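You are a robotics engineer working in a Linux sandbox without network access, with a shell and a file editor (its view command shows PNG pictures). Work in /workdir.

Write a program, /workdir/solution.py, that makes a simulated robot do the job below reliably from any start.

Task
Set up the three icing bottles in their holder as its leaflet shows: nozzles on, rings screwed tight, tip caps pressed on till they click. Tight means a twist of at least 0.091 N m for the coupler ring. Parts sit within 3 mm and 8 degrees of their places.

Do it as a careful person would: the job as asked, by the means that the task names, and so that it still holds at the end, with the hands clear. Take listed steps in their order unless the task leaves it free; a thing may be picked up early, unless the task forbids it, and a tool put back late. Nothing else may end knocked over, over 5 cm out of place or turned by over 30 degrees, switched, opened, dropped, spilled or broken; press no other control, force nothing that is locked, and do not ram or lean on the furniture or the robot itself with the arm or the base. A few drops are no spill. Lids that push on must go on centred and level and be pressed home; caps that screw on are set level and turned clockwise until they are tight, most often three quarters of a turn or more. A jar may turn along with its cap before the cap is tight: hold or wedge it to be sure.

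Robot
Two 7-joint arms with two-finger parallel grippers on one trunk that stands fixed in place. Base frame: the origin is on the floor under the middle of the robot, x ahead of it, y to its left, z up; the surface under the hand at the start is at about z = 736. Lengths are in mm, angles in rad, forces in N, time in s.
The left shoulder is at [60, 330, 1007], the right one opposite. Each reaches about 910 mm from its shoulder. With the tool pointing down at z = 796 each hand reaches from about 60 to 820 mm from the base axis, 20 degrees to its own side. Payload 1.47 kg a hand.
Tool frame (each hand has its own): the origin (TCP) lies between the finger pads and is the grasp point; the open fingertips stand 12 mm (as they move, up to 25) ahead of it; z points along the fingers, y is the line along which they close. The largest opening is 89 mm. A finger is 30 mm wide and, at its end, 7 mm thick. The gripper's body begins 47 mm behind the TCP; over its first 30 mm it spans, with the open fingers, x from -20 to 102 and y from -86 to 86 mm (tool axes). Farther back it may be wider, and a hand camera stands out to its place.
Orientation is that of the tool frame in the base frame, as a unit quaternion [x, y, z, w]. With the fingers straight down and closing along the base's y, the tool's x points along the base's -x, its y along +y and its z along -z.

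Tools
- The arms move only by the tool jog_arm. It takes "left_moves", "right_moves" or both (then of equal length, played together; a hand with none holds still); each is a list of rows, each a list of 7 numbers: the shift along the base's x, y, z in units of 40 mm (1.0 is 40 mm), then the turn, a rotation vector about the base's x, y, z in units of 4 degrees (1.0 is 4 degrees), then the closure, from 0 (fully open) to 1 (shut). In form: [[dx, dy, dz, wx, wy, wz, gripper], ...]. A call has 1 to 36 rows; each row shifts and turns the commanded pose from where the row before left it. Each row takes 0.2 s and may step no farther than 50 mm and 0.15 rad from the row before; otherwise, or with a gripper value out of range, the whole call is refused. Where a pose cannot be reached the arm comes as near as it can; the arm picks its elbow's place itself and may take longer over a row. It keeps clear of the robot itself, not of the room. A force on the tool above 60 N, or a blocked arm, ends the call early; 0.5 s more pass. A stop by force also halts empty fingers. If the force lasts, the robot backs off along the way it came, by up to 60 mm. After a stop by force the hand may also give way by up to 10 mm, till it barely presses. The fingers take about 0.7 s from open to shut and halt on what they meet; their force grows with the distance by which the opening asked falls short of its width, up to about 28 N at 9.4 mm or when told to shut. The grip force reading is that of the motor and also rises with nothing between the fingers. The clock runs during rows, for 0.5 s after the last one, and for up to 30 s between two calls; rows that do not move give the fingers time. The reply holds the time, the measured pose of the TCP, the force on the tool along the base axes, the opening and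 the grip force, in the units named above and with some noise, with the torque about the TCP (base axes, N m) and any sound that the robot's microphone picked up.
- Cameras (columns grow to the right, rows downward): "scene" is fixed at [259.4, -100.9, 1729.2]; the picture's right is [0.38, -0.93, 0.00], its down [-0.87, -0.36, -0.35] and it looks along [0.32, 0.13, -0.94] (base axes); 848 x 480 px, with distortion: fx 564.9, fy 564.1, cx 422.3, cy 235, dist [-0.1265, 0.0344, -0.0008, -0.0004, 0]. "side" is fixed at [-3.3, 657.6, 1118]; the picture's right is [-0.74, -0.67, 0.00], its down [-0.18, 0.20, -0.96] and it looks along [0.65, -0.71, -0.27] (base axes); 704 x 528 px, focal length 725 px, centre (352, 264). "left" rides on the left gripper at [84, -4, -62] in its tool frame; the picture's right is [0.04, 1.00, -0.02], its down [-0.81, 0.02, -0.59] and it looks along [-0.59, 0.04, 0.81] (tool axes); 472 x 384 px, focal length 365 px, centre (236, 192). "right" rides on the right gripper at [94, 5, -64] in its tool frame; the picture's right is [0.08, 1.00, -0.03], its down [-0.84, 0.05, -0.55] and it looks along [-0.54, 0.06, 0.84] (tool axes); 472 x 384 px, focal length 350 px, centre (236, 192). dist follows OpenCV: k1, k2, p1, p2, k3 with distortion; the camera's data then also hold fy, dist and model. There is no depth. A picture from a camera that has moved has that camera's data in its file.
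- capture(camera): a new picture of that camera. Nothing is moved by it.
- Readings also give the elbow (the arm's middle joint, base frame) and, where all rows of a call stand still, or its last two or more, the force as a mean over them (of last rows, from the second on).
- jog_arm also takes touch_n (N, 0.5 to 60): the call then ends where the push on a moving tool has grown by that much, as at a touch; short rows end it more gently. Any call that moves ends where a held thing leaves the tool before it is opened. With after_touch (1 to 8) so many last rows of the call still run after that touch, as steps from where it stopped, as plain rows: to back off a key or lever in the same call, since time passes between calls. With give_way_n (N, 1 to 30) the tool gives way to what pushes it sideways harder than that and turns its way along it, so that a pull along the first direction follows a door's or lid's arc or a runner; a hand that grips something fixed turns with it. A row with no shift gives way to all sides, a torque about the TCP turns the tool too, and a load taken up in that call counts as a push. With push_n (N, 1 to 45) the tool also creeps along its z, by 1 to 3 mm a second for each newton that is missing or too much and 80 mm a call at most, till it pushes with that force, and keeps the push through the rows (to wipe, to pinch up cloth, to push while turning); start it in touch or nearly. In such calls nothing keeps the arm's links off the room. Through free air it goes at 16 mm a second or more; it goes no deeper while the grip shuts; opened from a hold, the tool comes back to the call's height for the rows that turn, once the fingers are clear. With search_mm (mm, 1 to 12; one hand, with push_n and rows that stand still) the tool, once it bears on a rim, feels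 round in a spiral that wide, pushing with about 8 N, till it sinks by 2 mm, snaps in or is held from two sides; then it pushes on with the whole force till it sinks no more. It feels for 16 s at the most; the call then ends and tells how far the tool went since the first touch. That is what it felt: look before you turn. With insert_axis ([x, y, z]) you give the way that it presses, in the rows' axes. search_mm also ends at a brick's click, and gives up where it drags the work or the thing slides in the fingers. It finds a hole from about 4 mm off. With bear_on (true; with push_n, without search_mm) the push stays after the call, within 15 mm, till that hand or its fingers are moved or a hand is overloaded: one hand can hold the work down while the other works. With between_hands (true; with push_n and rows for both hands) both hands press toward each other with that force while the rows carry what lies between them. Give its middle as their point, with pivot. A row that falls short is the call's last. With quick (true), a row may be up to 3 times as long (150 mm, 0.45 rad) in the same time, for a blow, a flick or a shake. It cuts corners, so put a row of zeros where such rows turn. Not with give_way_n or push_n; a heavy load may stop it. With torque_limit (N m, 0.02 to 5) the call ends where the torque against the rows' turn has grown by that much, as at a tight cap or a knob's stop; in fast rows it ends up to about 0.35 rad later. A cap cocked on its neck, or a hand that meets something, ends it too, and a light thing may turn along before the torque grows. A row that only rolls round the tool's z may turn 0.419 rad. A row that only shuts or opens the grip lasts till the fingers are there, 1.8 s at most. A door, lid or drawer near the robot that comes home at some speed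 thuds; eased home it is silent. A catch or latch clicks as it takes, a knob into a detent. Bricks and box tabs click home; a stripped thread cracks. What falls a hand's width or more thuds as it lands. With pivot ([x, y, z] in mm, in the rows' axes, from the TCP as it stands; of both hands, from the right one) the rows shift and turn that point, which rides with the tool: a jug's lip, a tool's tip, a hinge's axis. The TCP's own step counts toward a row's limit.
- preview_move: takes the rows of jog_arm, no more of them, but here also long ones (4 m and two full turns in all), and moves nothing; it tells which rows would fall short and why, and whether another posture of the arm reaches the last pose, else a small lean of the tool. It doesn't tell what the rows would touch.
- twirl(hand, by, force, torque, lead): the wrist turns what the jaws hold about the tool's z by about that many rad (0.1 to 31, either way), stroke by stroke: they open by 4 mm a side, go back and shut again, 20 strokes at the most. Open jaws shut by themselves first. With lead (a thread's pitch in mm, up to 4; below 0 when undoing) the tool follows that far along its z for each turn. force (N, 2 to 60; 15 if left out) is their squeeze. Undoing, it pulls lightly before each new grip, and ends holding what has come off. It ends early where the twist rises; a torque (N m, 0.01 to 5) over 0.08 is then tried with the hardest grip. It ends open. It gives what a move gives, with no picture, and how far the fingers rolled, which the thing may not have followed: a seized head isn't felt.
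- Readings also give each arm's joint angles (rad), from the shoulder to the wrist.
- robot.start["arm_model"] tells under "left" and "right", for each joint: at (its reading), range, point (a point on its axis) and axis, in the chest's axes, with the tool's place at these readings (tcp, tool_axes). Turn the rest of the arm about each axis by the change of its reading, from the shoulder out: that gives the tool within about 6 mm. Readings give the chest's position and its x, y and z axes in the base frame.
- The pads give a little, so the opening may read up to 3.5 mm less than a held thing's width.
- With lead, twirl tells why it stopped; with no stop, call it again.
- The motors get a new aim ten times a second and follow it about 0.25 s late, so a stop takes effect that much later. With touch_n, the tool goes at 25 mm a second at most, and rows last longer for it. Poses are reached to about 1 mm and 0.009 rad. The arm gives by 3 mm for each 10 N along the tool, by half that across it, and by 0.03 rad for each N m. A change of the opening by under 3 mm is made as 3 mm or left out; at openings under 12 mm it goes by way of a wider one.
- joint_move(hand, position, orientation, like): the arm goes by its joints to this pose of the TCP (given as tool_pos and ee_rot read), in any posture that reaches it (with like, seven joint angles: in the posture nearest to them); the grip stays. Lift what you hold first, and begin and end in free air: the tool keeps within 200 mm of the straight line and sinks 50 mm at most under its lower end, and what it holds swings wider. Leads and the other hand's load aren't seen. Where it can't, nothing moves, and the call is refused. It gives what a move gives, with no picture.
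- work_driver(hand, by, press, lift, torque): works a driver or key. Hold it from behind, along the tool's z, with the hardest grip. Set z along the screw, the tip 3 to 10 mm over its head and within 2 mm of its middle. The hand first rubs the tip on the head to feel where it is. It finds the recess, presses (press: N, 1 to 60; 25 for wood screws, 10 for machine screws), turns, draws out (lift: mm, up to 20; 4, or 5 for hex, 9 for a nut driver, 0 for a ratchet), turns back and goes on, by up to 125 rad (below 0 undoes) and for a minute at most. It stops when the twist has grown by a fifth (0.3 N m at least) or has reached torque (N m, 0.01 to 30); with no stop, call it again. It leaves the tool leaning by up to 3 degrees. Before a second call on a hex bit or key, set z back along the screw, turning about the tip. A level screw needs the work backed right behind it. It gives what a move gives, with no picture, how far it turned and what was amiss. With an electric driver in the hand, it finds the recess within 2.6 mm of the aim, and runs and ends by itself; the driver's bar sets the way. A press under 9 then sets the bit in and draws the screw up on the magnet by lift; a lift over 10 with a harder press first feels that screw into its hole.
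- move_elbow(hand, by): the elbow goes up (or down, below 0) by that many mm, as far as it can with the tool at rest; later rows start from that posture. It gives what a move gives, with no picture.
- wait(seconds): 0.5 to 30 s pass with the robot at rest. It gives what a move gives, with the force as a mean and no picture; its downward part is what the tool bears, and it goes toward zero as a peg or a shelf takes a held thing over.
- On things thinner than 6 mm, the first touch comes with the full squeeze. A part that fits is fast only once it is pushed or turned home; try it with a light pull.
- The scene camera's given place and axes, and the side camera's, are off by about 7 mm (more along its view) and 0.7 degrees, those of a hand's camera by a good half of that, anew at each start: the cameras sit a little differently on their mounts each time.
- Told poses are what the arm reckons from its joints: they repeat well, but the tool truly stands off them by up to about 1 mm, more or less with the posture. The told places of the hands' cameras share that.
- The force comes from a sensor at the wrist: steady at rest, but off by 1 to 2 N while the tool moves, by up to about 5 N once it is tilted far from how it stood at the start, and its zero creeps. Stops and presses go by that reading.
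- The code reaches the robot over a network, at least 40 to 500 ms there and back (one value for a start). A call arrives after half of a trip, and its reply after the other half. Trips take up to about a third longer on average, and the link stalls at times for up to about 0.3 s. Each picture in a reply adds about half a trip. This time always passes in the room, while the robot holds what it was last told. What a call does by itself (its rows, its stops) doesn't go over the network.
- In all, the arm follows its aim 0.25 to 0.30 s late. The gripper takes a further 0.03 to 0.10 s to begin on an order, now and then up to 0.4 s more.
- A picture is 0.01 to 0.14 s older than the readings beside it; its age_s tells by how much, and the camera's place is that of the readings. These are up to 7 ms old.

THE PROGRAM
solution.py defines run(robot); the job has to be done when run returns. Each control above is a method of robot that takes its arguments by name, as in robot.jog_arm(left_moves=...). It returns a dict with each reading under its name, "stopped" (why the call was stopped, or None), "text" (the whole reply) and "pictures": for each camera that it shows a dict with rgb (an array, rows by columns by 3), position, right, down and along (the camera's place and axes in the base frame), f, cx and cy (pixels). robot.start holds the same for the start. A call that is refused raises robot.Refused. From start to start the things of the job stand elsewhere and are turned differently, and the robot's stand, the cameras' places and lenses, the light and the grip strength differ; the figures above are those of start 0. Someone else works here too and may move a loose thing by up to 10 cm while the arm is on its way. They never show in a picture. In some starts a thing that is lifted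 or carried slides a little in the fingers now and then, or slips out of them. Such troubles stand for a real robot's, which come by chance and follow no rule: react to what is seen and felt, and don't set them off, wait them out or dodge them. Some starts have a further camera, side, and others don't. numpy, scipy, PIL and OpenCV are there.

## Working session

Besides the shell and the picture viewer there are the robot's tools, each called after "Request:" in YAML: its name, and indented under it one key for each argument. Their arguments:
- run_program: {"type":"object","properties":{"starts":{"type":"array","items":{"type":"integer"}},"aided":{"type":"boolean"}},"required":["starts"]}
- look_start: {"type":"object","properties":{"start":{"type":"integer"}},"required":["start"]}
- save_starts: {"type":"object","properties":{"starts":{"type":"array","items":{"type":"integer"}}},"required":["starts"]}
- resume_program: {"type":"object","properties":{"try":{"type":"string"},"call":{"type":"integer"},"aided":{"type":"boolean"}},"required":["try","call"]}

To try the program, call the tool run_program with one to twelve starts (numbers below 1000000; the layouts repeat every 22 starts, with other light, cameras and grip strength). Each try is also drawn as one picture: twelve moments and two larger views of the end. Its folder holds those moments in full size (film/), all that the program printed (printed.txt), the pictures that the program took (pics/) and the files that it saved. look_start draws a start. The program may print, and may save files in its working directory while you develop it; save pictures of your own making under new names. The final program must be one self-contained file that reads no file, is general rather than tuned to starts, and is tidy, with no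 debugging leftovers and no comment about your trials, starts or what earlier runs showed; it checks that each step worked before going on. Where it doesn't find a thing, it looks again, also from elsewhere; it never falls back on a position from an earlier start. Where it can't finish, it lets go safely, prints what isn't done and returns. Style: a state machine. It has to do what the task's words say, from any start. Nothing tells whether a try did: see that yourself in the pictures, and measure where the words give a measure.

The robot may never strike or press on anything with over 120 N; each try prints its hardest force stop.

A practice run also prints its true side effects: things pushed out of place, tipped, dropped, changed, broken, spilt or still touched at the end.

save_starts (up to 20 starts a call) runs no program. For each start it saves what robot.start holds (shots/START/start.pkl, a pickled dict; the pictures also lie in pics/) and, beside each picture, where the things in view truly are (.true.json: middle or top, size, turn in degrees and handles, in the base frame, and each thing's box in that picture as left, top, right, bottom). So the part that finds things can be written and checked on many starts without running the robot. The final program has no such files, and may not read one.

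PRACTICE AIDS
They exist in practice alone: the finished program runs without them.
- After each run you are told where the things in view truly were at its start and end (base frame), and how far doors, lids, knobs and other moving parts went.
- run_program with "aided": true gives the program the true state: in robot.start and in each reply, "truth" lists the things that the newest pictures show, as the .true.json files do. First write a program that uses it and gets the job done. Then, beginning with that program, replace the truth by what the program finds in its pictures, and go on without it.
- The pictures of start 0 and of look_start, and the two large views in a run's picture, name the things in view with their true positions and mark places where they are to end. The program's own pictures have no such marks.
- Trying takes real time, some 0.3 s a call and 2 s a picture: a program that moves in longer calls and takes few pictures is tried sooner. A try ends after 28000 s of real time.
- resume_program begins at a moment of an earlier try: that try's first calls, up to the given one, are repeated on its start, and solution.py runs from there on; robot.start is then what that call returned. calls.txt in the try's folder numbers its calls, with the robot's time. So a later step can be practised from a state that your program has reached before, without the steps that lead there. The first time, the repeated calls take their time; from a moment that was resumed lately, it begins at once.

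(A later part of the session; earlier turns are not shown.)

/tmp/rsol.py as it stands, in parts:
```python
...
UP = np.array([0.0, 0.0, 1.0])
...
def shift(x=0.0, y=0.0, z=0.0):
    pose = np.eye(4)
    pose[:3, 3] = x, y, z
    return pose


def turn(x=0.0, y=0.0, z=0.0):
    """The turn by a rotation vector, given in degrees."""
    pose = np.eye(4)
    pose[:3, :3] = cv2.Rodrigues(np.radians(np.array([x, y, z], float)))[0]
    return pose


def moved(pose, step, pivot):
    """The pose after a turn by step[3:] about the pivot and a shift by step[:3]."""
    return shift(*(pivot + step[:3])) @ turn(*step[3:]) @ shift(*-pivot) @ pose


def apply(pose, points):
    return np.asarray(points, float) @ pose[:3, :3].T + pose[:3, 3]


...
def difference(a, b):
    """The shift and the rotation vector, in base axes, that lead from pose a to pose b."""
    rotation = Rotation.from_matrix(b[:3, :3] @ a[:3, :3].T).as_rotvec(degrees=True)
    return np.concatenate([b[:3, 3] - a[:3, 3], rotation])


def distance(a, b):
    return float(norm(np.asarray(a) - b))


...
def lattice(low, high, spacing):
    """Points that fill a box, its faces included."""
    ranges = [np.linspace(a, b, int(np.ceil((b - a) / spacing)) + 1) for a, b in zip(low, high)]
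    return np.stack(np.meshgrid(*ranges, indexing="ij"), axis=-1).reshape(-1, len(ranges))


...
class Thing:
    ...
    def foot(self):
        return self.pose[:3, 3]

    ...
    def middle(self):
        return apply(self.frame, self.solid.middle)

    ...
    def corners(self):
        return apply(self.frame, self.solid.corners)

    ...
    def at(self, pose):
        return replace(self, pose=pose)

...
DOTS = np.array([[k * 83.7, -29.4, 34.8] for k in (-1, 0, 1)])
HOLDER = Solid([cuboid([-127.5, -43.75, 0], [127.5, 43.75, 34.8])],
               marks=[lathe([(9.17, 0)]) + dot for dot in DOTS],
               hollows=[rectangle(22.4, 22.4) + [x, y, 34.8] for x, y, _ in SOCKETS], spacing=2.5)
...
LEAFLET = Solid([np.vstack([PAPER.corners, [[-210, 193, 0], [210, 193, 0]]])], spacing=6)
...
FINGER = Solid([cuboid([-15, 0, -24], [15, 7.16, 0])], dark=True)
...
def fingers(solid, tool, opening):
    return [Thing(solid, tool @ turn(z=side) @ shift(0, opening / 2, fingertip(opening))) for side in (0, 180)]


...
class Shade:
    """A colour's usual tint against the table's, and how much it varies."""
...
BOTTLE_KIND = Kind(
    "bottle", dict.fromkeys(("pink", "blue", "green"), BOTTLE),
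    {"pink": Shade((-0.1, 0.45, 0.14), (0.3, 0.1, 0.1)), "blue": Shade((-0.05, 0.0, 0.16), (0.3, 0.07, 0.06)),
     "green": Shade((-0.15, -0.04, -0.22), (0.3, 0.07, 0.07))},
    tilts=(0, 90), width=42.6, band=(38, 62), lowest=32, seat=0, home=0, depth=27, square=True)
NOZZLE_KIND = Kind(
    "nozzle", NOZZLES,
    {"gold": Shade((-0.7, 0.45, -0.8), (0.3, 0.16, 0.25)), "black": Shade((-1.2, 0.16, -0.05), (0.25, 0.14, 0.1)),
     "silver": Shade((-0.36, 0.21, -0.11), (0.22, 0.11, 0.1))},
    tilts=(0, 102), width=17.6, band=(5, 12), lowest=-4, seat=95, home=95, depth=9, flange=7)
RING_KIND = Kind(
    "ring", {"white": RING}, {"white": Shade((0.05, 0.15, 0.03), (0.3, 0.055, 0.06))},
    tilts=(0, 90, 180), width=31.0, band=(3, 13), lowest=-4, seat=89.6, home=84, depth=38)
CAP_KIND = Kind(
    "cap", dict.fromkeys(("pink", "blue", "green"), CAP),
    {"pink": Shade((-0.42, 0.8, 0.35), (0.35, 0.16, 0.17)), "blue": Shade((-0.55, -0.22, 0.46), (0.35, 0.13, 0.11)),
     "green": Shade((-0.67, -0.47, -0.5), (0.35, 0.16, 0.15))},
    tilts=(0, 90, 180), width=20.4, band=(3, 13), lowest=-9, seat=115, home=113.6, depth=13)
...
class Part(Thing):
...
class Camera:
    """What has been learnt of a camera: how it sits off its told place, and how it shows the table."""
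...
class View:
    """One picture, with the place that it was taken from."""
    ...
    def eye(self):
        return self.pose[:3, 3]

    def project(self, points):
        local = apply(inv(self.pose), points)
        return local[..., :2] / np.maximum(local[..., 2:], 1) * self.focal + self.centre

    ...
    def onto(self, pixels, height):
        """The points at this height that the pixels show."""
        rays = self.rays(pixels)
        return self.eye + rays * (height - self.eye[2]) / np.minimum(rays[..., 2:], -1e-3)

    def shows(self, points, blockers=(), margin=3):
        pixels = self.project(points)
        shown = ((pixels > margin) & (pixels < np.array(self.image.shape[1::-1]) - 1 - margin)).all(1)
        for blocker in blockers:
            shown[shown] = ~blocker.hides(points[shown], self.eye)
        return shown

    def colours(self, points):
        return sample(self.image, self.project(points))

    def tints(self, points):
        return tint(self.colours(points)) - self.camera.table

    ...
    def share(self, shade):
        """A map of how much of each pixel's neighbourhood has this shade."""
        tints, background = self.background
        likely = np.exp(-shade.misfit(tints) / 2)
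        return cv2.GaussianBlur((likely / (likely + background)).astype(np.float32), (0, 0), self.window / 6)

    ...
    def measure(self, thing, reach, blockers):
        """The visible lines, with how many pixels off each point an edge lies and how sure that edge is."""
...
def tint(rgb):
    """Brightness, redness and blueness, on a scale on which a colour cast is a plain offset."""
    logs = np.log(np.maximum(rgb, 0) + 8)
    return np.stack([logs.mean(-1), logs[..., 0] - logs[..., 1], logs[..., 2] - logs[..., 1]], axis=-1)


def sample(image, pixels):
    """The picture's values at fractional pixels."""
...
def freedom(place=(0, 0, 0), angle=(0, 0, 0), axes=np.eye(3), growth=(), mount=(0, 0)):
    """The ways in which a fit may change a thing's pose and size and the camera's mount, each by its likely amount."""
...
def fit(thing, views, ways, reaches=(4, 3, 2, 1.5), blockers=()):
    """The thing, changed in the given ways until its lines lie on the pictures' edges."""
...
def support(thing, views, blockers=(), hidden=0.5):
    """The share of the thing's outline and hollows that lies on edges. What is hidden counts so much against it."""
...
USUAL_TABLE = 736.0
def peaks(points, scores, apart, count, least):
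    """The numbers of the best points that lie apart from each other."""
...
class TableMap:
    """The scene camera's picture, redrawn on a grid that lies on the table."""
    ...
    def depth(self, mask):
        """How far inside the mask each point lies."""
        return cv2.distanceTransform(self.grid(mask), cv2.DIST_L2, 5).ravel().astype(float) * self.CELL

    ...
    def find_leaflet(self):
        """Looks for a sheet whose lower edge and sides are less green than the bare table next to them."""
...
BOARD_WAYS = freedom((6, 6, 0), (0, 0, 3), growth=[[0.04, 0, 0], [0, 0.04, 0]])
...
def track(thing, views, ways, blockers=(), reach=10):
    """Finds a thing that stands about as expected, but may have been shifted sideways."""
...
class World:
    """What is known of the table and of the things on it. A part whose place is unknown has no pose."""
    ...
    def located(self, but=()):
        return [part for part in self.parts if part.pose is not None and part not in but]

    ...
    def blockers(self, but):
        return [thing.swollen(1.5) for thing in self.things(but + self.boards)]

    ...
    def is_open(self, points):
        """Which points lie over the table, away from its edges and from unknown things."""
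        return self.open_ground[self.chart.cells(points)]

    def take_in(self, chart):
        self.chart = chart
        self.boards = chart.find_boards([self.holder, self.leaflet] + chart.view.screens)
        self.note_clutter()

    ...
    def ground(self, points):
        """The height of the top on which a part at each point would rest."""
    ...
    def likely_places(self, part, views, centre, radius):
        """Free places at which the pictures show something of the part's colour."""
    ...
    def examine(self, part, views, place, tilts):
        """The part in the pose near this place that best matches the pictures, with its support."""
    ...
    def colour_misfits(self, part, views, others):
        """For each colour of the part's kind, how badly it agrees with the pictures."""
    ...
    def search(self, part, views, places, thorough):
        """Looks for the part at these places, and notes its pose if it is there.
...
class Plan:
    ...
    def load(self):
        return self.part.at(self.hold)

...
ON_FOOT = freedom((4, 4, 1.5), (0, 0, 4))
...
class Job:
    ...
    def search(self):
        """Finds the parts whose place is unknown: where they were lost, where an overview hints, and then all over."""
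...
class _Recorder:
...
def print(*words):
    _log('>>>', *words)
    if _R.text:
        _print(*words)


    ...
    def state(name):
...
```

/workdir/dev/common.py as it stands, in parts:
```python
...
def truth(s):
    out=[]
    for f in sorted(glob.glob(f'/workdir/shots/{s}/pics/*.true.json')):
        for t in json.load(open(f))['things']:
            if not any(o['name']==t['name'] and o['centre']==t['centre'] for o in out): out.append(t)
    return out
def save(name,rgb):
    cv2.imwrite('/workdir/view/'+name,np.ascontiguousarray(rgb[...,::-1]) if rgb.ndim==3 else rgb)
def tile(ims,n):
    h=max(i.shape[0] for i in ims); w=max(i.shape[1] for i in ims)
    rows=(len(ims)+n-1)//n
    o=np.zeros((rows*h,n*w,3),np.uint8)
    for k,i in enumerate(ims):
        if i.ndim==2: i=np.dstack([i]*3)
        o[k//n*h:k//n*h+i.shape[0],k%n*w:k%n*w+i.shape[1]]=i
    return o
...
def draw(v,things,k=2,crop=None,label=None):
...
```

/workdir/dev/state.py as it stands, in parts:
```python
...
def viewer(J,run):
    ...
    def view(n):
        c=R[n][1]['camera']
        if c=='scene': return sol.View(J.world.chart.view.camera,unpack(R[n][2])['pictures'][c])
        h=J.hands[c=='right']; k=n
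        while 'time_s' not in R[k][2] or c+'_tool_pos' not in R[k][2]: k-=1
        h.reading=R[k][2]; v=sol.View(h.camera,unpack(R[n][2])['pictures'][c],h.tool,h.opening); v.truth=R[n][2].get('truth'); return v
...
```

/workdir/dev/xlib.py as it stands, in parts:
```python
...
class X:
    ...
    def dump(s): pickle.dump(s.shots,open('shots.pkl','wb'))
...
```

View /workdir/view/a.png

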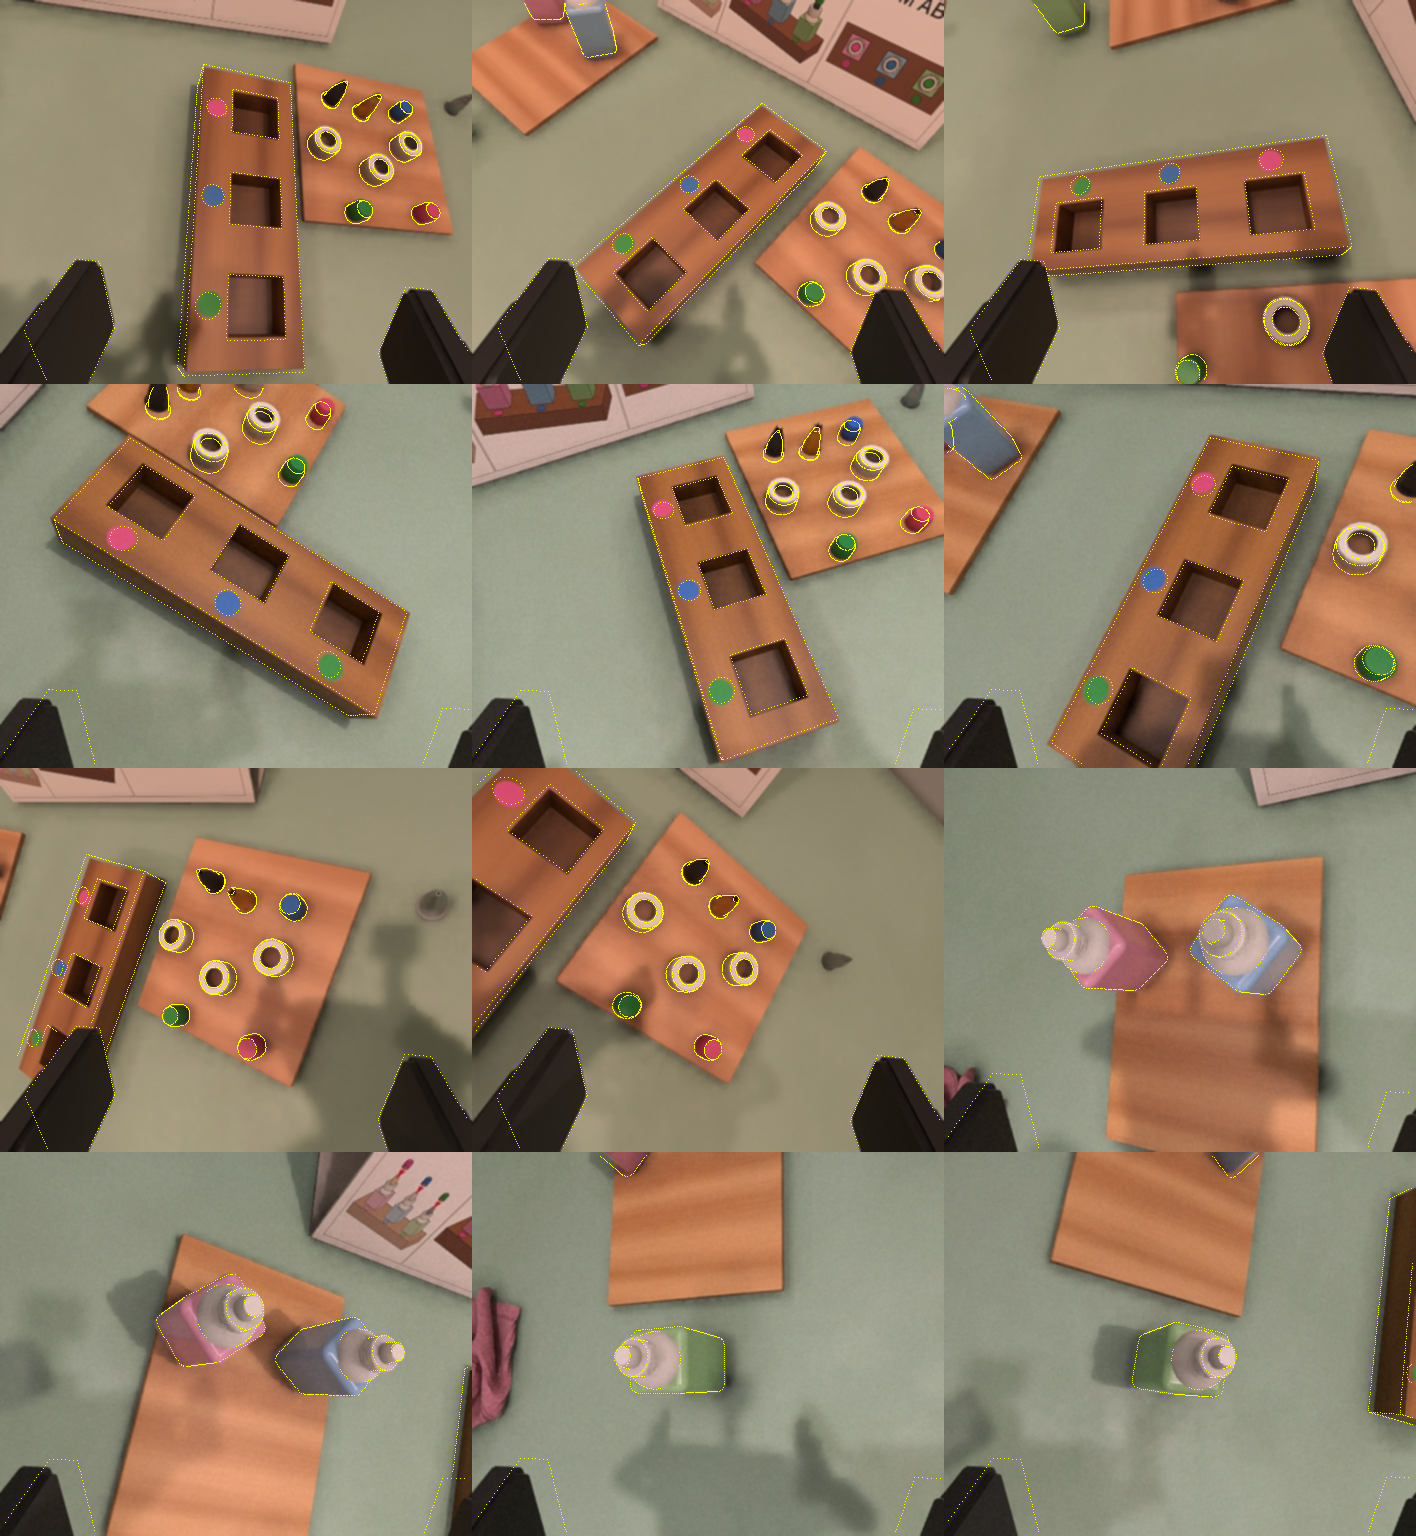

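```bash
cd /workdir/dev; cat > ccache.py <<'E'
"""Caches the first pictures (up to the end of the first search) of every recorded run: cache/early_RUN.pkl"""
from replay import *; import os,re
from scipy.spatial.transform import Rotation
for d in sorted(glob.glob('/workdir/runs/*/replies.pkl')):
    run=d.split('/')[3]; out=f'cache/early_{run}.pkl'
    if os.path.exists(out): continue
    f=open(d,'rb'); S=[]; last=None; n=-1
    while True:
        try: name,a,r=pickle.load(f)
        except Exception: break
        if isinstance(r,str): continue
        n+=1
        if 'left_tool_pos' in r: last=r
        if name=='start' and r['time_s']>0: break
        if 'touch_n' in a or len(S)>24: break
        if name=='capture':
            c=a['camera']; tool=op=None
            if c!='scene':
                tool=np.eye(4); tool[:3,3]=last[c+'_tool_pos']; tool[:3,:3]=Rotation.from_quat(last[c+'_ee_rot']).as_matrix(); op=last[c+'_opening']
            S.append(dict(n=n,c=c,pic=r['pictures'][c],tool=tool,op=op,truth=r.get('truth',[]),last={k:v for k,v in last.items() if k not in('pictures','truth','text')}))
    if len(S)>8: pickle.dump(S,open(out,'wb'))
E
python3 ccache.py; ls cache/early* | wc -l; ls cache/early* | sed 's/.*early_//; s/.pkl//' | tr '\n' ' '; grep -n -i -A12 "^FINGER\b\|^def finger" src/20_solids.py | head -50
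```

```text
32
009_start0 010_start1 010_start11 010_start18 010_start2 010_start21 010_start26 010_start3 010_start8 011_start0 011_start11 011_start2 011_start8 012_start8 013_start11 013_start2 013_start26 013_start8 015_start11 015_start18 016_start11 016_start18 016_start21 016_start5 017_start12 017_start13 017_start14 017_start16 017_start17 017_start20 017_start33 017_start7 148:FINGER = Solid([cuboid([-15, 0, -24], [15, 7.16, 0])], dark=True)
149-FINGER_SHADE = Solid([np.vstack([cuboid([-16, 0.3, -60], [16, 8.5, 1]), cuboid([-17, 0.3, -60], [17, 26, -38])])], spacing=9)
150-
151-
152:def fingertip(opening):
153-    """How far the fingertips stand ahead of the TCP."""
154-    return np.sqrt(55 ** 2 - (opening / 2 - 9.1) ** 2) - 30.6
155-
156-
157:def fingers(solid, tool, opening):
158-    return [Thing(solid, tool @ turn(z=side) @ shift(0, opening / 2, fingertip(opening))) for side in (0, 180)]
159-
160-
```

```bash
cd /workdir/dev; cat > ecommon.py <<'E'
from common import *; import sol; from sol import *
def early(run):
    S=pickle.load(open(f'/workdir/dev/cache/early_{run}.pkl','rb')); cams={c:Camera() for c in('scene','left','right')}; V=[]
    for s in S:
        v=View(cams[s['c']],dict(s['pic'],rgb=cv2.imdecode(s['pic']['rgb'],1)),s['tool'],s['op']); v.n,v.c,v.truth,v.last=s['n'],s['c'],s['truth'],s['last']; V.append(v)
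    return V
def allruns():
    d={}
    for f in sorted(glob.glob('/workdir/dev/cache/early_*.pkl')): r=f.split('early_')[1][:-4]; d[int(r.split('start')[1])]=r
    return [d[k] for k in sorted(d)]
def true_holder(V):
    t=[t for v in V for t in v.truth if t['name']=='bottle holder'][0]; s=t['size'][0]/(np.ptp(HOLDER.corners[:,0])+1)
    H=[Thing(HOLDER,shift(*t['centre'])@shift(z=-HOLDER.middle[2]*s)@turn(z=t['turn']+a),np.full(3,s)) for a in(0,90,180,270)]
    views=[v for v in V if v.c=='right'][:3]
    return max((track(h,views,ON_FOOT,reach=8)[0],k,h) for k,h in enumerate(H))[2]
E
python3 - <<'E'
import sys; sys.path.insert(0,'.')
from ecommon import *
V=early('017_start14'); print(V[1].truth[0])
E
cat > t20.py <<'E'
from ecommon import *
ways = freedom((20, 20, 20), (0, 0, 5), growth=[[0.05] * 3], mount=(5, 0.5))
for run in allruns():
    V=early(run); H=true_holder(V); line=run
    for c in('right','left'):
        views=[v for v in V if v.c==c][:3]; v=views[0]
        h=fit(H,views,ways,(30,20,14,9,6,4,3,2,1.5,1.5))
        line+=f" | {difference(np.eye(4),v.camera.mount).round(1)} f {[round(float(support(f,[replace_screens(v)],hidden=0)),2) for f in fingers(FINGER,v.tool,v.opening)] if 0 else ''}"
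        sc=v.screens; v.screens=[]; line+=' '.join(f'{support(f,[v],hidden=0):.2f}' for f in fingers(FINGER,v.tool,v.opening)); v.screens=sc
        line+=f' h {support(h,views):.2f} s {h.size[0]:.3f}'
    print(line)
E
python3 t20.py
```

```text
{'name': 'bottle holder', 'centre': [620.0, -50.0, 751.0], 'size': [265.0, 91.0, 36.0], 'yaw': 166.0, 'tilt': 0, 'foot_top_z': [733.0, 769.0]}Traceback (most recent call last):
  File "/workdir/dev/t20.py", line 4, in <module>
    V=early(run); H=true_holder(V); line=run
                    ~~~~~~~~~~~^^^
  File "/workdir/dev/ecommon.py", line 13, in true_holder
    H=[Thing(HOLDER,shift(*t['centre'])@shift(z=-HOLDER.middle[2]*s)@turn(z=t['turn']+a),np.full(3,s)) for a in(0,90,180,270)]
                                                                            ~^^^^^^^^
KeyError: 'turn'
```

```bash
cd /workdir/dev; sed -i "s/t\['turn'\]/t['yaw']/" ecommon.py; python3 t20.py | sed -E 's/ +/ /g; s/\[ /[/g'
```

```text
011_start0 | [-0.7 1.1 3.1 -0.4 0.2 -0.2] f 0.51 0.79 h 0.92 s 1.000 | [3.7 1. 7.5 -0. 0.3 -0.1] f 0.65 0.76 h 0.93 s 0.999
010_start1 | [-0.5 -3.9 5.4 -0.2 -0.3 -0.2] f 0.76 0.69 h 0.92 s 0.983 | [-2.5 0.4 6.6 0.1 0. -0.1] f 0.56 0.56 h 0.91 s 0.981
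013_start2 | [-1.2 4.1 5.3 -0.2 0.5 0.4] f 0.60 0.69 h 0.83 s 1.020 | [-1.2 -3.2 1.9 0.1 0.5 0.6] f 0.51 0.81 h 0.85 s 1.020
010_start3 | [-2.8 -0.3 10.9 0.1 0.5 0.4] f 0.80 0.70 h 0.92 s 0.953 | [-0.7 -2.7 8.8 -0.2 -0.3 0.3] f 0.64 0.71 h 0.86 s 0.958
016_start5 | [-1.8 3.2 5.4 -0.1 0.4 0.2] f 0.60 0.59 h 0.92 s 0.994 | [5. 3.5 0.7 -0.3 -0.5 -0.3] f 0.57 0.54 h 0.88 s 0.999
017_start7 | [3.7 0.3 5.3 -0. 0.2 0.3] f 0.83 0.73 h 0.91 s 0.949 | [5. 2.6 -1.6 -0.2 0.2 0. ] f 0.56 0.52 h 0.92 s 0.953
013_start8 | [0.4 -0.8 2.4 0.3 0.1 0. ] f 0.65 0.70 h 0.86 s 0.957 | [0.9 1.1 4.6 0.1 -0.2 -0.3] f 0.58 0.56 h 0.95 s 0.958
016_start11 | [-2. 0.5 -1.7 -0.3 -0.1 -0.5] f 0.53 0.35 h 0.88 s 0.912 | [0.9 1.6 1. -0. 0.1 0.2] f 0.62 0.35 h 0.94 s 0.914
017_start12 | [-0.6 -3. 1.1 0.4 -0. -0.4] f 0.63 0.54 h 0.93 s 0.979 | [1.5 -1.7 -4.5 0. -0.2 -0.1] f 0.71 0.62 h 0.93 s 0.981
017_start13 | [-0.7 -0. -0.8 0.1 -0.4 0.3] f 0.56 0.64 h 0.89 s 1.007 | [2.1 -0.1 4.9 -0.5 -0.6 -0.3] f 0.56 0.59 h 0.93 s 1.010
017_start14 | [2.5 1.6 2.9 -0.1 0.2 0.2] f 0.85 0.58 h 0.87 s 1.033 | [2.3 -0.1 7.5 0.2 0.2 0.5] f 0.00 0.12 h 0.91 s 1.063
017_start16 | [-3.3 -1.7 4.5 -0.3 0.4 0.2] f 0.78 0.63 h 0.89 s 0.973 | [-1. -1.5 3. -0.6 0.4 -0. ] f 0.76 0.76 h 0.89 s 0.972
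017_start17 | [2.7 -0.1 -5.5 -0.1 -0.3 0.1] f 0.56 0.55 h 0.92 s 0.940 | [2.6 -0.8 7. -0.3 0.2 -0.1] f 0.73 0.71 h 0.94 s 0.938
016_start18 | [0.3 1.6 4. -0.3 -0.2 0.1] f 0.80 0.55 h 0.94 s 0.992 | [3.3 2.5 2.6 -0.2 0.2 -0.4] f 0.71 0.81 h 0.86 s 0.990
017_start20 | [0.5 1.5 -6.9 -0.4 -0.2 0.2] f 0.59 0.68 h 0.92 s 1.038 | [4. -1.7 -1.2 0.3 -0.2 -0.2] f 0.65 0.66 h 0.90 s 1.040
016_start21 | [-2.9 2.5 9. -0. 0. -0. ] f 0.03 0.70 h 0.92 s 1.022 | [1.5 -0.4 -6.9 0.1 -0.2 0.4] f 0.58 0.47 h 0.94 s 1.019
013_start26 | [-0.9 1.5 -6.5 -0. 0. 0.3] f 0.72 0.60 h 0.90 s 0.989 | [2.3 1.4 -0.5 -0.4 -0.1 0.2] f 0.55 0.62 h 0.89 s 0.990
017_start33 | [0.6 -1.3 0.6 0.3 0.2 -0.2] f 0.70 0.66 h 0.92 s 0.914 | [0.6 2.4 -2.4 0.2 0.3 0. ] f 0.55 0.57 h 0.93 s 0.915
```

```bash
cd /workdir/dev; cat > /tmp/e.py <<'E'
import sys; sys.path.insert(0,'/workdir/dev'); import ed
ed.sub('40','''def find_load(load, before, view):''','''def fit_camera(guess, views):
    """Learns how a hand's camera sits on its bracket, from the fingers and the holder in its pictures. Gives the holder."""
    camera, results = views[0].camera, []
    ways = freedom((20, 20, 20), (0, 0, 5), growth=[[0.05] * 3], mount=(5, 0.5))
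    for along in (0, -7, 7, -14, 14):
        camera.mount = shift(z=along)
        holder = fit(guess, views, ways, (30, 20, 14, 9, 6, 4, 3, 2, 1.5, 1.5))
        sure = [view.measure(finger, 2, [])[-1] for view in views for finger in fingers(FINGER, view.tool, view.opening)]
        results.append((np.concatenate(sure + [[0]]).mean() + support(holder, views), holder, camera.mount))
    _, holder, camera.mount = max(results, key=lambda result: result[0])
    return holder


def find_load(load, before, view):''')
ed.sub('70','''        ways = freedom((20, 20, 20), (0, 0, 5), growth=[[0.05] * 3], mount=(5, 0.5))
''','','''            holder = fit(guess, views, ways, (30, 20, 14, 9, 6, 4, 3, 2, 1.5, 1.5))
''','''            holder = fit_camera(guess, views)
''')
E
python3 /tmp/e.py; python3 build.py debug
sed -i 's/h=fit(H,views,ways,.*/h=fit_camera(H,views)/' t20.py; time python3 t20.py | sed -E 's/ +/ /g; s/\[ /[/g' | grep -E "start(14|21|11|20|3 )"
```

```text
010_start3 | [-2.8 -0.3 10.9 0. 0.5 0.4] f 0.80 0.70 h 0.92 s 0.953 | [-0.7 -2.7 8.8 -0.2 -0.3 0.3] f 0.64 0.71 h 0.86 s 0.958
016_start11 | [-2.1 0.4 -1.7 -0.3 -0.1 -0.6] f 0.56 0.34 h 0.88 s 0.912 | [0.9 1.6 1. -0. 0.1 0.2] f 0.62 0.36 h 0.94 s 0.914
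017_start14 | [2.5 1.6 2.9 -0.1 0.2 0.2] f 0.85 0.58 h 0.87 s 1.033 | [3.2 0.8 17.7 0. -0. 0.2] f 0.78 0.80 h 0.93 s 1.032
017_start20 | [0.5 1.6 -7. -0.4 -0.2 0.3] f 0.57 0.68 h 0.92 s 1.038 | [4. -1.7 -1.2 0.3 -0.2 -0.2] f 0.65 0.66 h 0.90 s 1.040
016_start21 | [-2.9 2.7 9.1 0. 0. 0.1] f 0.07 0.70 h 0.92 s 1.023 | [1.6 -0.5 -6.8 0.1 -0.2 0.4] f 0.58 0.47 h 0.94 s 1.019
real	0m40.712s
user	0m40.707s
sys	0m0.268s
```

```bash
cd /workdir/dev; sed -i 's/(0, -7, 7, -14, 14)/(0, -8, 8, -16, 16)/' src/40_finding.py; python3 build.py debug
cat > t21.py <<'E'
from ecommon import *
ims=[]
for run,c in(('016_start21','right'),('016_start11','right'),('016_start11','left')):
    V=early(run); H=true_holder(V); views=[v for v in V if v.c==c][:3]; fit_camera(H,views); print([v.opening for v in views])
    ims+=[draw(v,fingers(FINGER,v.tool,v.opening),2)[-300:] for v in views[:1]]
save('a.png',tile(ims,1))
E
python3 t21.py
```

```text
[88.8, 88.8, 88.8]
[88.8, 88.8, 88.8]
[88.8, 88.8, 88.8]
```

View /workdir/view/a.png

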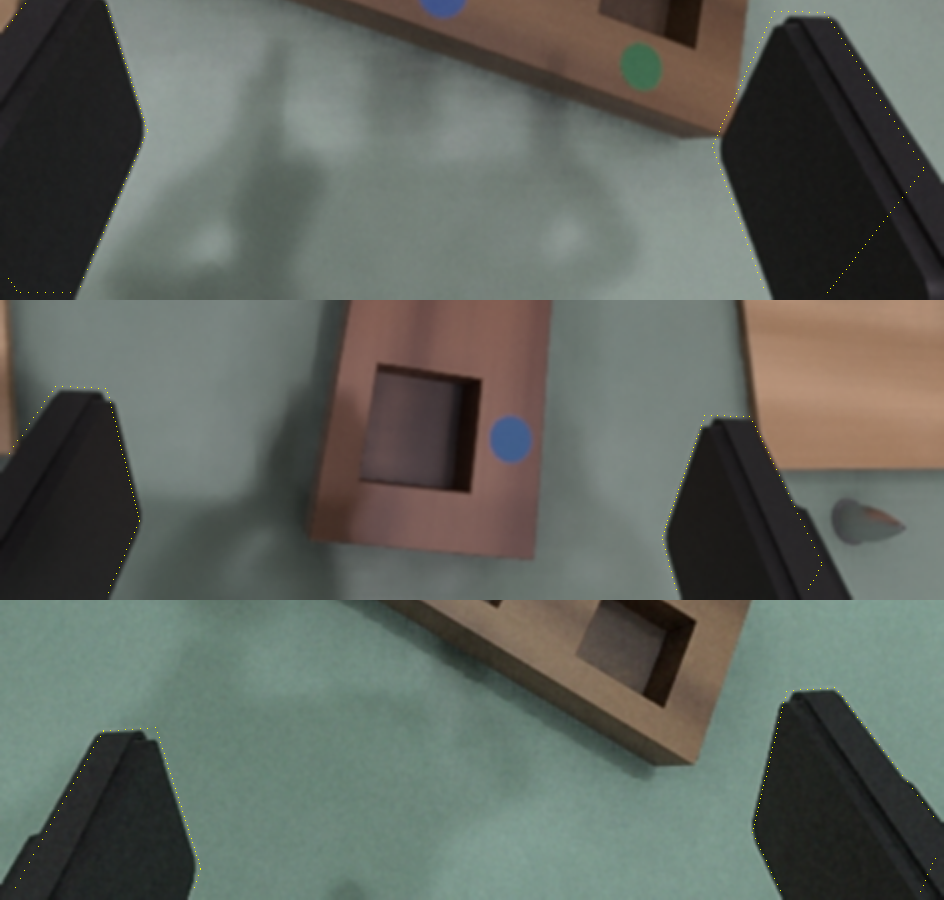

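```bash
cd /workdir/dev; cat > t22.py <<'E'
from ecommon import *
ways = freedom((20, 20, 20), (0, 0, 5), growth=[[0.05] * 3], mount=(5, 0.5))
for run,c in(('016_start21','right'),('016_start11','right'),('016_start11','left'),('017_start14','right'),('017_start20','right'),('017_start33','right'),('011_start0','right'),('017_start7','left')):
    V=early(run); H=true_holder(V); views=[v for v in V if v.c==c][:3]; h=fit_camera(H,views); M=views[0].camera.mount; f=views[0].focal; line=f'{run} {c} {f}'
    for k in(.97,.98,.99,1,1.01,1.02,1.03):
        for v in views: v.focal=f*k
        v.camera.mount=M; g=fit(h,views,ways,(9,6,4,3,2,1.5,1.5))
        m=np.hstack([np.array(v.measure(x,4,[])[3:]) for v in views for x in fingers(FINGER,v.tool,v.opening)])
        line+=f' | {support(g,views):.2f} {np.average(abs(m[0]),weights=m[1]):.2f}'
    print(line)
E
python3 t22.py
```

```text
016_start21 right 339.4 | 0.92 1.09 | 0.92 1.08 | 0.93 1.08 | 0.92 1.08 | 0.92 1.09 | 0.91 1.11 | 0.89 1.15
016_start11 right 347.0 | 0.87 0.92 | 0.88 0.92 | 0.88 0.91 | 0.88 0.92 | 0.88 0.94 | 0.87 0.98 | 0.85 0.97
016_start11 left 347.1 | 0.94 0.88 | 0.95 0.86 | 0.95 0.86 | 0.94 0.90 | 0.94 0.88 | 0.94 0.92 | 0.93 0.95
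017_start14 right 324.6 | 0.86 0.68 | 0.87 0.68 | 0.88 0.68 | 0.87 0.69 | 0.87 0.70 | 0.86 0.72 | 0.85 0.74
017_start20 right 334.7 | 0.93 0.54 | 0.93 0.51 | 0.93 0.50 | 0.92 0.51 | 0.92 0.53 | 0.90 0.55 | 0.89 0.56
017_start33 right 358.7 | 0.91 0.88 | 0.92 0.86 | 0.92 0.84 | 0.92 0.84 | 0.92 0.85 | 0.91 0.88 | 0.90 0.86
011_start0 right 349.7 | 0.91 0.68 | 0.92 0.65 | 0.92 0.64 | 0.92 0.64 | 0.92 0.64 | 0.91 0.64 | 0.91 0.65
017_start7 left 350.0 | 0.91 0.85 | 0.92 0.86 | 0.92 0.84 | 0.92 0.81 | 0.91 0.81 | 0.89 0.82 | 0.87 0.82
```

```bash
cd /workdir/dev; cat >> ecommon.py <<'E'
NAME={'star':'gold','writing':'silver','leaf':'black','coupler':'white'}
def truths(part,T): return [t for t in T if t['name'].endswith(part.kind.name) and NAME.get(t['name'].split()[0],t['name'].split()[0])==part.colour]
def setup(run):
    """-> world (calibrated as the job does), list of stereo pairs, all views"""
    import os
    V=early(run); f=f'/workdir/dev/cache/calib_{run}.pkl'; sc=[v for v in V if v.c=='scene'][0]; chart=TableMap(sc,USUAL_TABLE); cams={v.c:v.camera for v in V}
    if not os.path.exists(f):
        H=true_holder(V); hs=[]
        for c in('right','left'):
            views=[v for v in V if v.c==c][:3]; hs.append(fit_camera(H,views)); bare=chart.points[chart.depth(chart.bare)>30]
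            cams[c].table=np.median(np.vstack([tint(v.colours(bare[v.shows(bare,v.screens)])) for v in views]),axis=0)
        h=replace(hs[1],pose=moved(hs[1].pose,difference(hs[1].pose,hs[0].pose)/2,hs[1].foot),size=(hs[0].size+hs[1].size)/2)
        fit(h,[sc],freedom(mount=(8,0.7)),(14,12,9,6,4,3,2)); chart=TableMap(sc,h.foot[2])
        pickle.dump((h.pose,h.size,chart.find_leaflet()[1].pose,{c:(k.mount,k.table) for c,k in cams.items()}),open(f,'wb'))
    hp,hs,lp,C=pickle.load(open(f,'rb'))
    for c,k in cams.items(): k.mount,k.table=C[c]
    W=World(Thing(HOLDER,hp,hs),Thing(LEAFLET,lp)); W.take_in(TableMap(sc,W.table))
    W.parts=[Part(k.solids[c],None,hs,k,c) for k in(BOTTLE_KIND,CAP_KIND,RING_KIND,NOZZLE_KIND) for c in (sorted(k.solids)*3)[:3]]
    k=[i for i,v in enumerate(V) if v.c=='scene']; k=k[1] if len(k)>1 else 7
    R=[v for v in V[k+1:] if v.c!='scene']
    return W,[p for p in zip(R[::2],R[1::2]) if p[0].c==p[1].c and p[1].opening>80 and all(v.eye[2]-W.table>250 for v in p)],V
E
cat > t23.py <<'E'
from ecommon import *; import sys,time
E={}
for run in sys.argv[1:] or allruns():
    W,P,V=setup(run); line=run; t0=time.process_time()
    for views in P:
        T=[t for t in views[0].truth if any(distance(t['centre'],u['centre'])<2 for u in views[1].truth)]
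        centre=views[0].onto(views[0].centre[None],W.table+15)[0]-15*UP
        W.boards=[fit(b,views,BOARD_WAYS,(7,5,3,2),W.blockers([])) for b in W.boards]
        for p in W.parts:
            if p.pose is not None: continue
            ok=W.search(p,views,W.likely_places(p,views,centre,220),False)
            c=[t for t in truths(p,T) if all(v.shows(np.array([t['centre']]),v.screens,25)[0] for v in views) and all(distance(t['centre'],o.middle)>8 for o in W.located([p]))]
            if ok:
                t=min(truths(p,views[0].truth+views[1].truth),key=lambda t:distance(t['centre'],p.middle),default=None)
                e=p.middle-t['centre'] if t else np.full(3,99.); E.setdefault(p.kind.name,[]).append(e)
                if norm(e)>3: line+=f' [{p} err {e.round(1)} tilt {p.tilt:.0f}/{t and t["tilt"]}]'
            elif c: line+=f' [MISS {p} #{views[0].n}]'
    print(line,len(P),f'{time.process_time()-t0:.0f}s left',[str(p) for p in W.parts if p.pose is None],flush=True)
for k,e in E.items(): print(k,len(e),np.mean(e,0),np.std(e,0),abs(np.array(e)).max(0))
E
python3 t23.py
```

```text
011_start0 1 7s left ['blue bottle', 'green bottle', 'pink bottle', 'green cap']
010_start1 2 13s left []
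013_start2 [green cap err [-2.3 -1.3  1.8] tilt 0/0] [pink cap err [-4.1  1.2  4.1] tilt 180/180] [white ring err [-3.  -0.7  3.2] tilt 0/0] [white ring err [-1.8 -0.1  3.5] tilt 0/0] [white ring err [-2.  -1.6  2.6] tilt 0/0] [black nozzle err [-1.7 -1.9  1.9] tilt 0/0] [silver nozzle err [-3.1 -1.2  1.5] tilt 0/0] 5 21s left []
010_start3 3 11s left ['blue bottle', 'green bottle', 'pink bottle', 'blue cap', 'green cap', 'pink cap', 'white ring', 'white ring', 'white ring', 'black nozzle', 'gold nozzle', 'silver nozzle']
016_start5 3 15s left []
017_start7 5 12s left []
013_start8 4 22s left []
016_start11 7 20s left ['silver nozzle']
017_start12 [MISS green bottle #40] 5 31s left []
017_start13 2 15s left []
017_start14 [green cap err [-0.1 -2.  -2.3] tilt 0/0] [white ring err [-0.7 -2.9 -2.7] tilt 0/0] [white ring err [-0.1 -2.7 -2. ] tilt 0/0] [black nozzle err [-0.3 -1.7 -3.1] tilt 0/0] [gold nozzle err [-0.2 -1.7 -3.1] tilt 0/0] [MISS silver nozzle #37] [silver nozzle err [-1.8 -1.7 -2.7] tilt 0/0] 6 19s left []
017_start16 5 15s left []
017_start17 [MISS silver nozzle #46] 6 18s left []
016_start18 3 14s left []
017_start20 2 13s left []
016_start21 3 23s left []
013_start26 4 20s left []
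017_start33 [MISS silver nozzle #59] [MISS silver nozzle #83] 7 22s left ['silver nozzle']
cap 50 [-0.27 -0.22  0.01] [0.82 0.91 0.97] [4.07 2.11 4.05]
ring 51 [-0.28 -0.32  0.22] [0.74 0.94 1.12] [3.   2.89 3.46]
nozzle 49 [-0.56 -0.18 -0.5 ] [0.79 0.84 1.  ] [3.15 2.36 3.07]
bottle 48 [-0.29  0.04 -0.13] [0.46 0.6  0.72] [1.28 1.46 1.7 ]
```

```bash
cd /workdir/dev; cat > t24.py <<'E'
from ecommon import *; import sys
ims=[]
for run in allruns():
    W,P,V=setup(run); p=W.parts[-1]
    for views in P:
        c=[t for t in truths(p,views[0].truth) if all(v.shows(np.array([t['centre']]),v.screens,20)[0] for v in views)]
        if not c: continue
        t=np.array(c[0]['centre']); centre=views[0].onto(views[0].centre[None],W.table+15)[0]-15*UP
        L=W.likely_places(p,views,centre,220); d=norm(L[:,:2]-t[:2],axis=1)
        s,f=W.examine(p,views,np.append(t[:2],W.ground(t[None])),p.kind.tilts)
        if f is None: print(run,'none'); continue
        pts=apply(f.frame,f.solid.skins[0]); tt=[]
        for v in views: sh=pts[v.shows(pts,[f])]; tt.append(np.median(v.tints(.85*sh+.15*sh.mean(0)),axis=0))
        print(run[4:],views[0].n,f'{W.ground(t[None])[0]-W.table:.0f}',d.round(0),f'{s:.2f}',{k[0]:round(float(x)) for k,x in W.colour_misfits(f,views,[]).items()},np.mean(tt,0))
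        if run[9:] in('14','17','33','11'): ims+=[draw(v,[f],4,(t,25),f'{run[9:]} {v.n}') for v in views]
save('a.png',tile(ims,6))
E
python3 t24.py | sed -E 's/ +/ /g; s/\[ /[/g'
```

```text
start0 40 8 [5. 53. 200. 125. 180.] 0.83 {'g': 11, 'b': 7, 's': 1} [-0.56 0.26 -0.05]
start1 44 0 [4. 125. 185. 126. 124.] 0.73 {'g': 15, 'b': 13, 's': 1} [-0.3 0.14 -0.03]
start2 54 8 [142. 87. 7. 72. 91.] 0.73 {'g': 12, 'b': 16, 's': 0} [-0.24 0.21 -0.14]
start5 46 8 [143. 148. 57. 5. 70.] 0.78 {'g': 8, 'b': 17, 's': 2} [-0.33 0.25 -0.25]
start5 52 8 [155. 5. 63. 160. 53.] 0.80 {'g': 8, 'b': 15, 's': 2} [-0.39 0.25 -0.24]
start7 38 8 [56. 1. 80. 126. 96.] 0.91 {'g': 9, 'b': 16, 's': 1} [-0.31 0.24 -0.22]
start8 55 8 [7. 120. 117. 108. 152.] 0.86 {'g': 10, 'b': 13, 's': 1} [-0.35 0.29 -0.13]
start8 61 8 [1. 203. 131. 90. 112.] 0.73 {'g': 10, 'b': 12, 's': 0} [-0.37 0.28 -0.11]
start12 60 8 [10. 22. 36. 27. 147.] 0.96 {'g': 9, 'b': 9, 's': 1} [-0.52 0.24 -0.15]
start12 66 8 [6. 37. 25. 48. 113.] 0.84 {'g': 9, 'b': 7, 's': 1} [-0.59 0.24 -0.15]
start13 48 8 [5. 131. 185. 81. 143.] 0.76 {'g': 16, 'b': 15, 's': 2} [-0.24 0.15 -0. ]
start14 37 0 [205. 128. 230. 182. 250.] 0.79 {'g': 18, 'b': 8, 's': 5} [-0.54 0.03 0.01]
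start14 71 0 [188. 12. 182. 195. 288.] 0.83 {'g': 19, 'b': 11, 's': 5} [-0.42 0.02 0.01]
start16 65 8 [2. 24. 153. 87. 56.] 0.78 {'g': 11, 'b': 14, 's': 0} [-0.29 0.22 -0.14]
start17 46 8 [202. 263. 60. 88. 92.] 0.78 {'g': 5, 'b': 18, 's': 5} [-0.44 0.3 -0.32]
start17 78 8 [6. 90. 51. 92. 108.] 0.85 {'g': 7, 'b': 16, 's': 3} [-0.39 0.26 -0.27]
start18 45 8 [1. 135. 68. 116. 116.] 0.93 {'g': 8, 'b': 12, 's': 2} [-0.46 0.22 -0.23]
start18 51 8 [3. 122. 68. 83. 118.] 0.90 {'g': 8, 'b': 13, 's': 2} [-0.45 0.22 -0.24]
start20 48 8 [2. 133. 181. 89. 176.] 0.93 {'g': 9, 'b': 11, 's': 1} [-0.43 0.3 -0.12]
start21 52 8 [8. 107. 74. 152. 83.] 0.83 {'g': 12, 'b': 10, 's': 0} [-0.41 0.2 -0.06]
start26 55 8 [68. 156. 84. 7. 86.] 0.89 {'g': 7, 'b': 12, 's': 2} [-0.45 0.3 -0.2 ]
start33 59 0 [143. 130. 125. 139. 193.] 0.67 {'g': 18, 'b': 11, 's': 4} [-0.43 0.02 0. ]
start33 83 0 [138. 143. 118. 145. 126.] 0.79 {'g': 18, 'b': 11, 's': 4} [-0.41 0.02 0. ]
```

View /workdir/view/a.png

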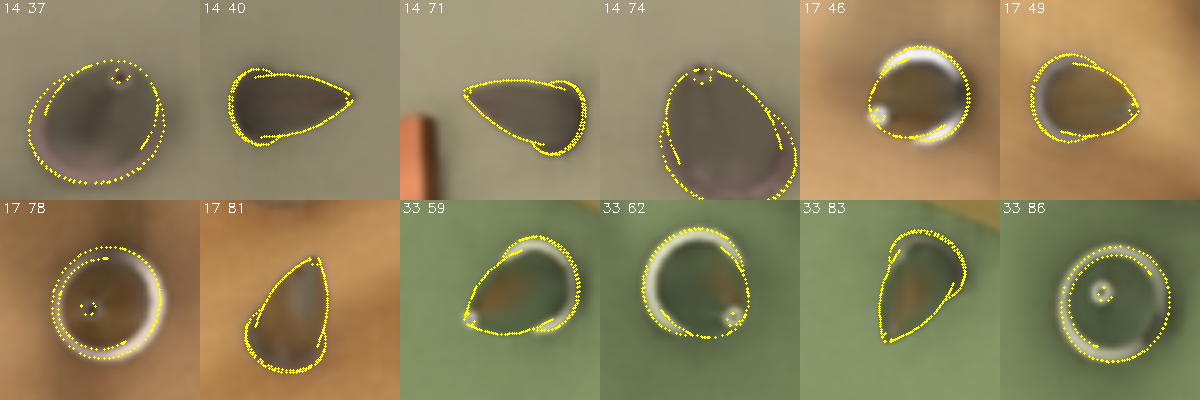

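```bash
cd /workdir/dev; cat >> ecommon.py <<'E'
def place_true(W,T):
    used=[]
    for p in W.parts:
        c=[t for t in truths(p,T) if t['centre'] not in used]
        if c: t=c[0]; used.append(t['centre']); A=turn(z=t['yaw'])@turn(y=t['tilt']); p.pose=shift(*(t['centre']-p.at(A).middle))@A
E
cat > t25.py <<'E'
from ecommon import *; import sys
VAR={'old':lambda s,r:s*np.sqrt(r),'round':lambda s,r:r,'s+.1':lambda s,r:(s+.1)*r,'s+.3':lambda s,r:(s+.3)*r,'s+.03':lambda s,r:(s+.03)*r,'s+.1,r2':lambda s,r:(s+.1)*r*r}
NOZZLE_KIND.shades['silver']=Shade((-0.4,0.17,-0.12),(0.2,0.13,0.13))
def likely(self,part,views,centre,radius):
    places = lattice(centre - [radius, radius, 0], centre + [radius, radius, 0], 5)
    places[:, 2] = self.ground(places)
    taken = np.vstack([apply(self.holder.frame, DOTS)] + [other.middle for other in self.located(but=[part])])
    places = places[norm(places[:, None, :2] - taken[:, :2], axis=2).min(1) > 16]
    points = places + UP * 0.6 * part.solid.middle[2]
    base = np.where(self.is_open(places), 1, 0.1); D=[(sample(v.share(part.kind.shades[part.colour]),v.project(points)),sample(v.roundness,v.project(points)),v.shows(points, v.screens + self.blockers([part]), margin=8)) for v in views]
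    out=[]
    for f in VAR.values():
        sc=base*np.prod([(f(s,r)*sh)**(1/len(views)) for s,r,sh in D],axis=0)
        d=norm(places[peaks(places,sc,part.solid.radius,9,0)][:,:2]-part.middle[:2],axis=1)
        out.append(int(np.append(np.flatnonzero(d<(13 if len(views)>1 else 30)),9)[0]))
    return out
R={}
for run in allruns():
    W,P,V=setup(run); sc=W.chart.view; place_true(W,sc.truth); poses=[p.pose for p in W.parts]
    for views in P[:4]+[[sc]]:
        centre,rad=(views[0].onto(views[0].centre[None],W.table+15)[0]-15*UP,220) if len(views)>1 else (W.holder.foot,650)
        for p in W.parts[3:]:
            if p.pose is None or not all(v.shows(p.middle[None],v.screens,20)[0] for v in views): continue
            R.setdefault((len(views),str(p)),[]).append(likely(W,p,views,centre,rad))
for k in sorted(R): print(k,len(R[k]),*[f'{n}:'+''.join(map(str,sorted(x[x>0]))) for n,x in zip(VAR,np.array(R[k]).T)])
E
time python3 t25.py
```

```text
(1, 'black nozzle') 18 old:11233456 round:1244566899999999 s+.1:1123333 s+.3:1112233 s+.03:11123333 s+.1,r2:111223
(1, 'blue cap') 18 old: round:112222445667799999 s+.1: s+.3: s+.03: s+.1,r2:
(1, 'gold nozzle') 18 old:2 round:11223478899 s+.1: s+.3:1 s+.03: s+.1,r2:1
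(1, 'green cap') 18 old: round:12222334446999 s+.1: s+.3: s+.03: s+.1,r2:
(1, 'pink cap') 18 old: round:11222223444899 s+.1: s+.3: s+.03: s+.1,r2:
(1, 'silver nozzle') 18 old:11111346899 round:111112223577999 s+.1:11111114779 s+.3:111111115566 s+.03:1111113789 s+.1,r2:1111111224567
(1, 'white ring') 54 old:111111111111112222345 round:111111 s+.1:111111112 s+.3:111 s+.03:1111111113 s+.1,r2:1
(2, 'black nozzle') 18 old: round:111233335899999 s+.1: s+.3: s+.03: s+.1,r2:
(2, 'blue cap') 20 old: round:111111222222333457 s+.1: s+.3: s+.03: s+.1,r2:
(2, 'gold nozzle') 17 old: round:11123 s+.1: s+.3: s+.03: s+.1,r2:
(2, 'green cap') 17 old: round:111112238 s+.1: s+.3: s+.03: s+.1,r2:
(2, 'pink cap') 20 old: round:1123349 s+.1: s+.3: s+.03: s+.1,r2:
(2, 'silver nozzle') 18 old:12 round:22238 s+.1:11 s+.3:1 s+.03:11 s+.1,r2:2
(2, 'white ring') 55 old:111111111 round: s+.1: s+.3: s+.03:1 s+.1,r2:
real	0m44.630s
user	1m16.196s
sys	0m0.380s
```

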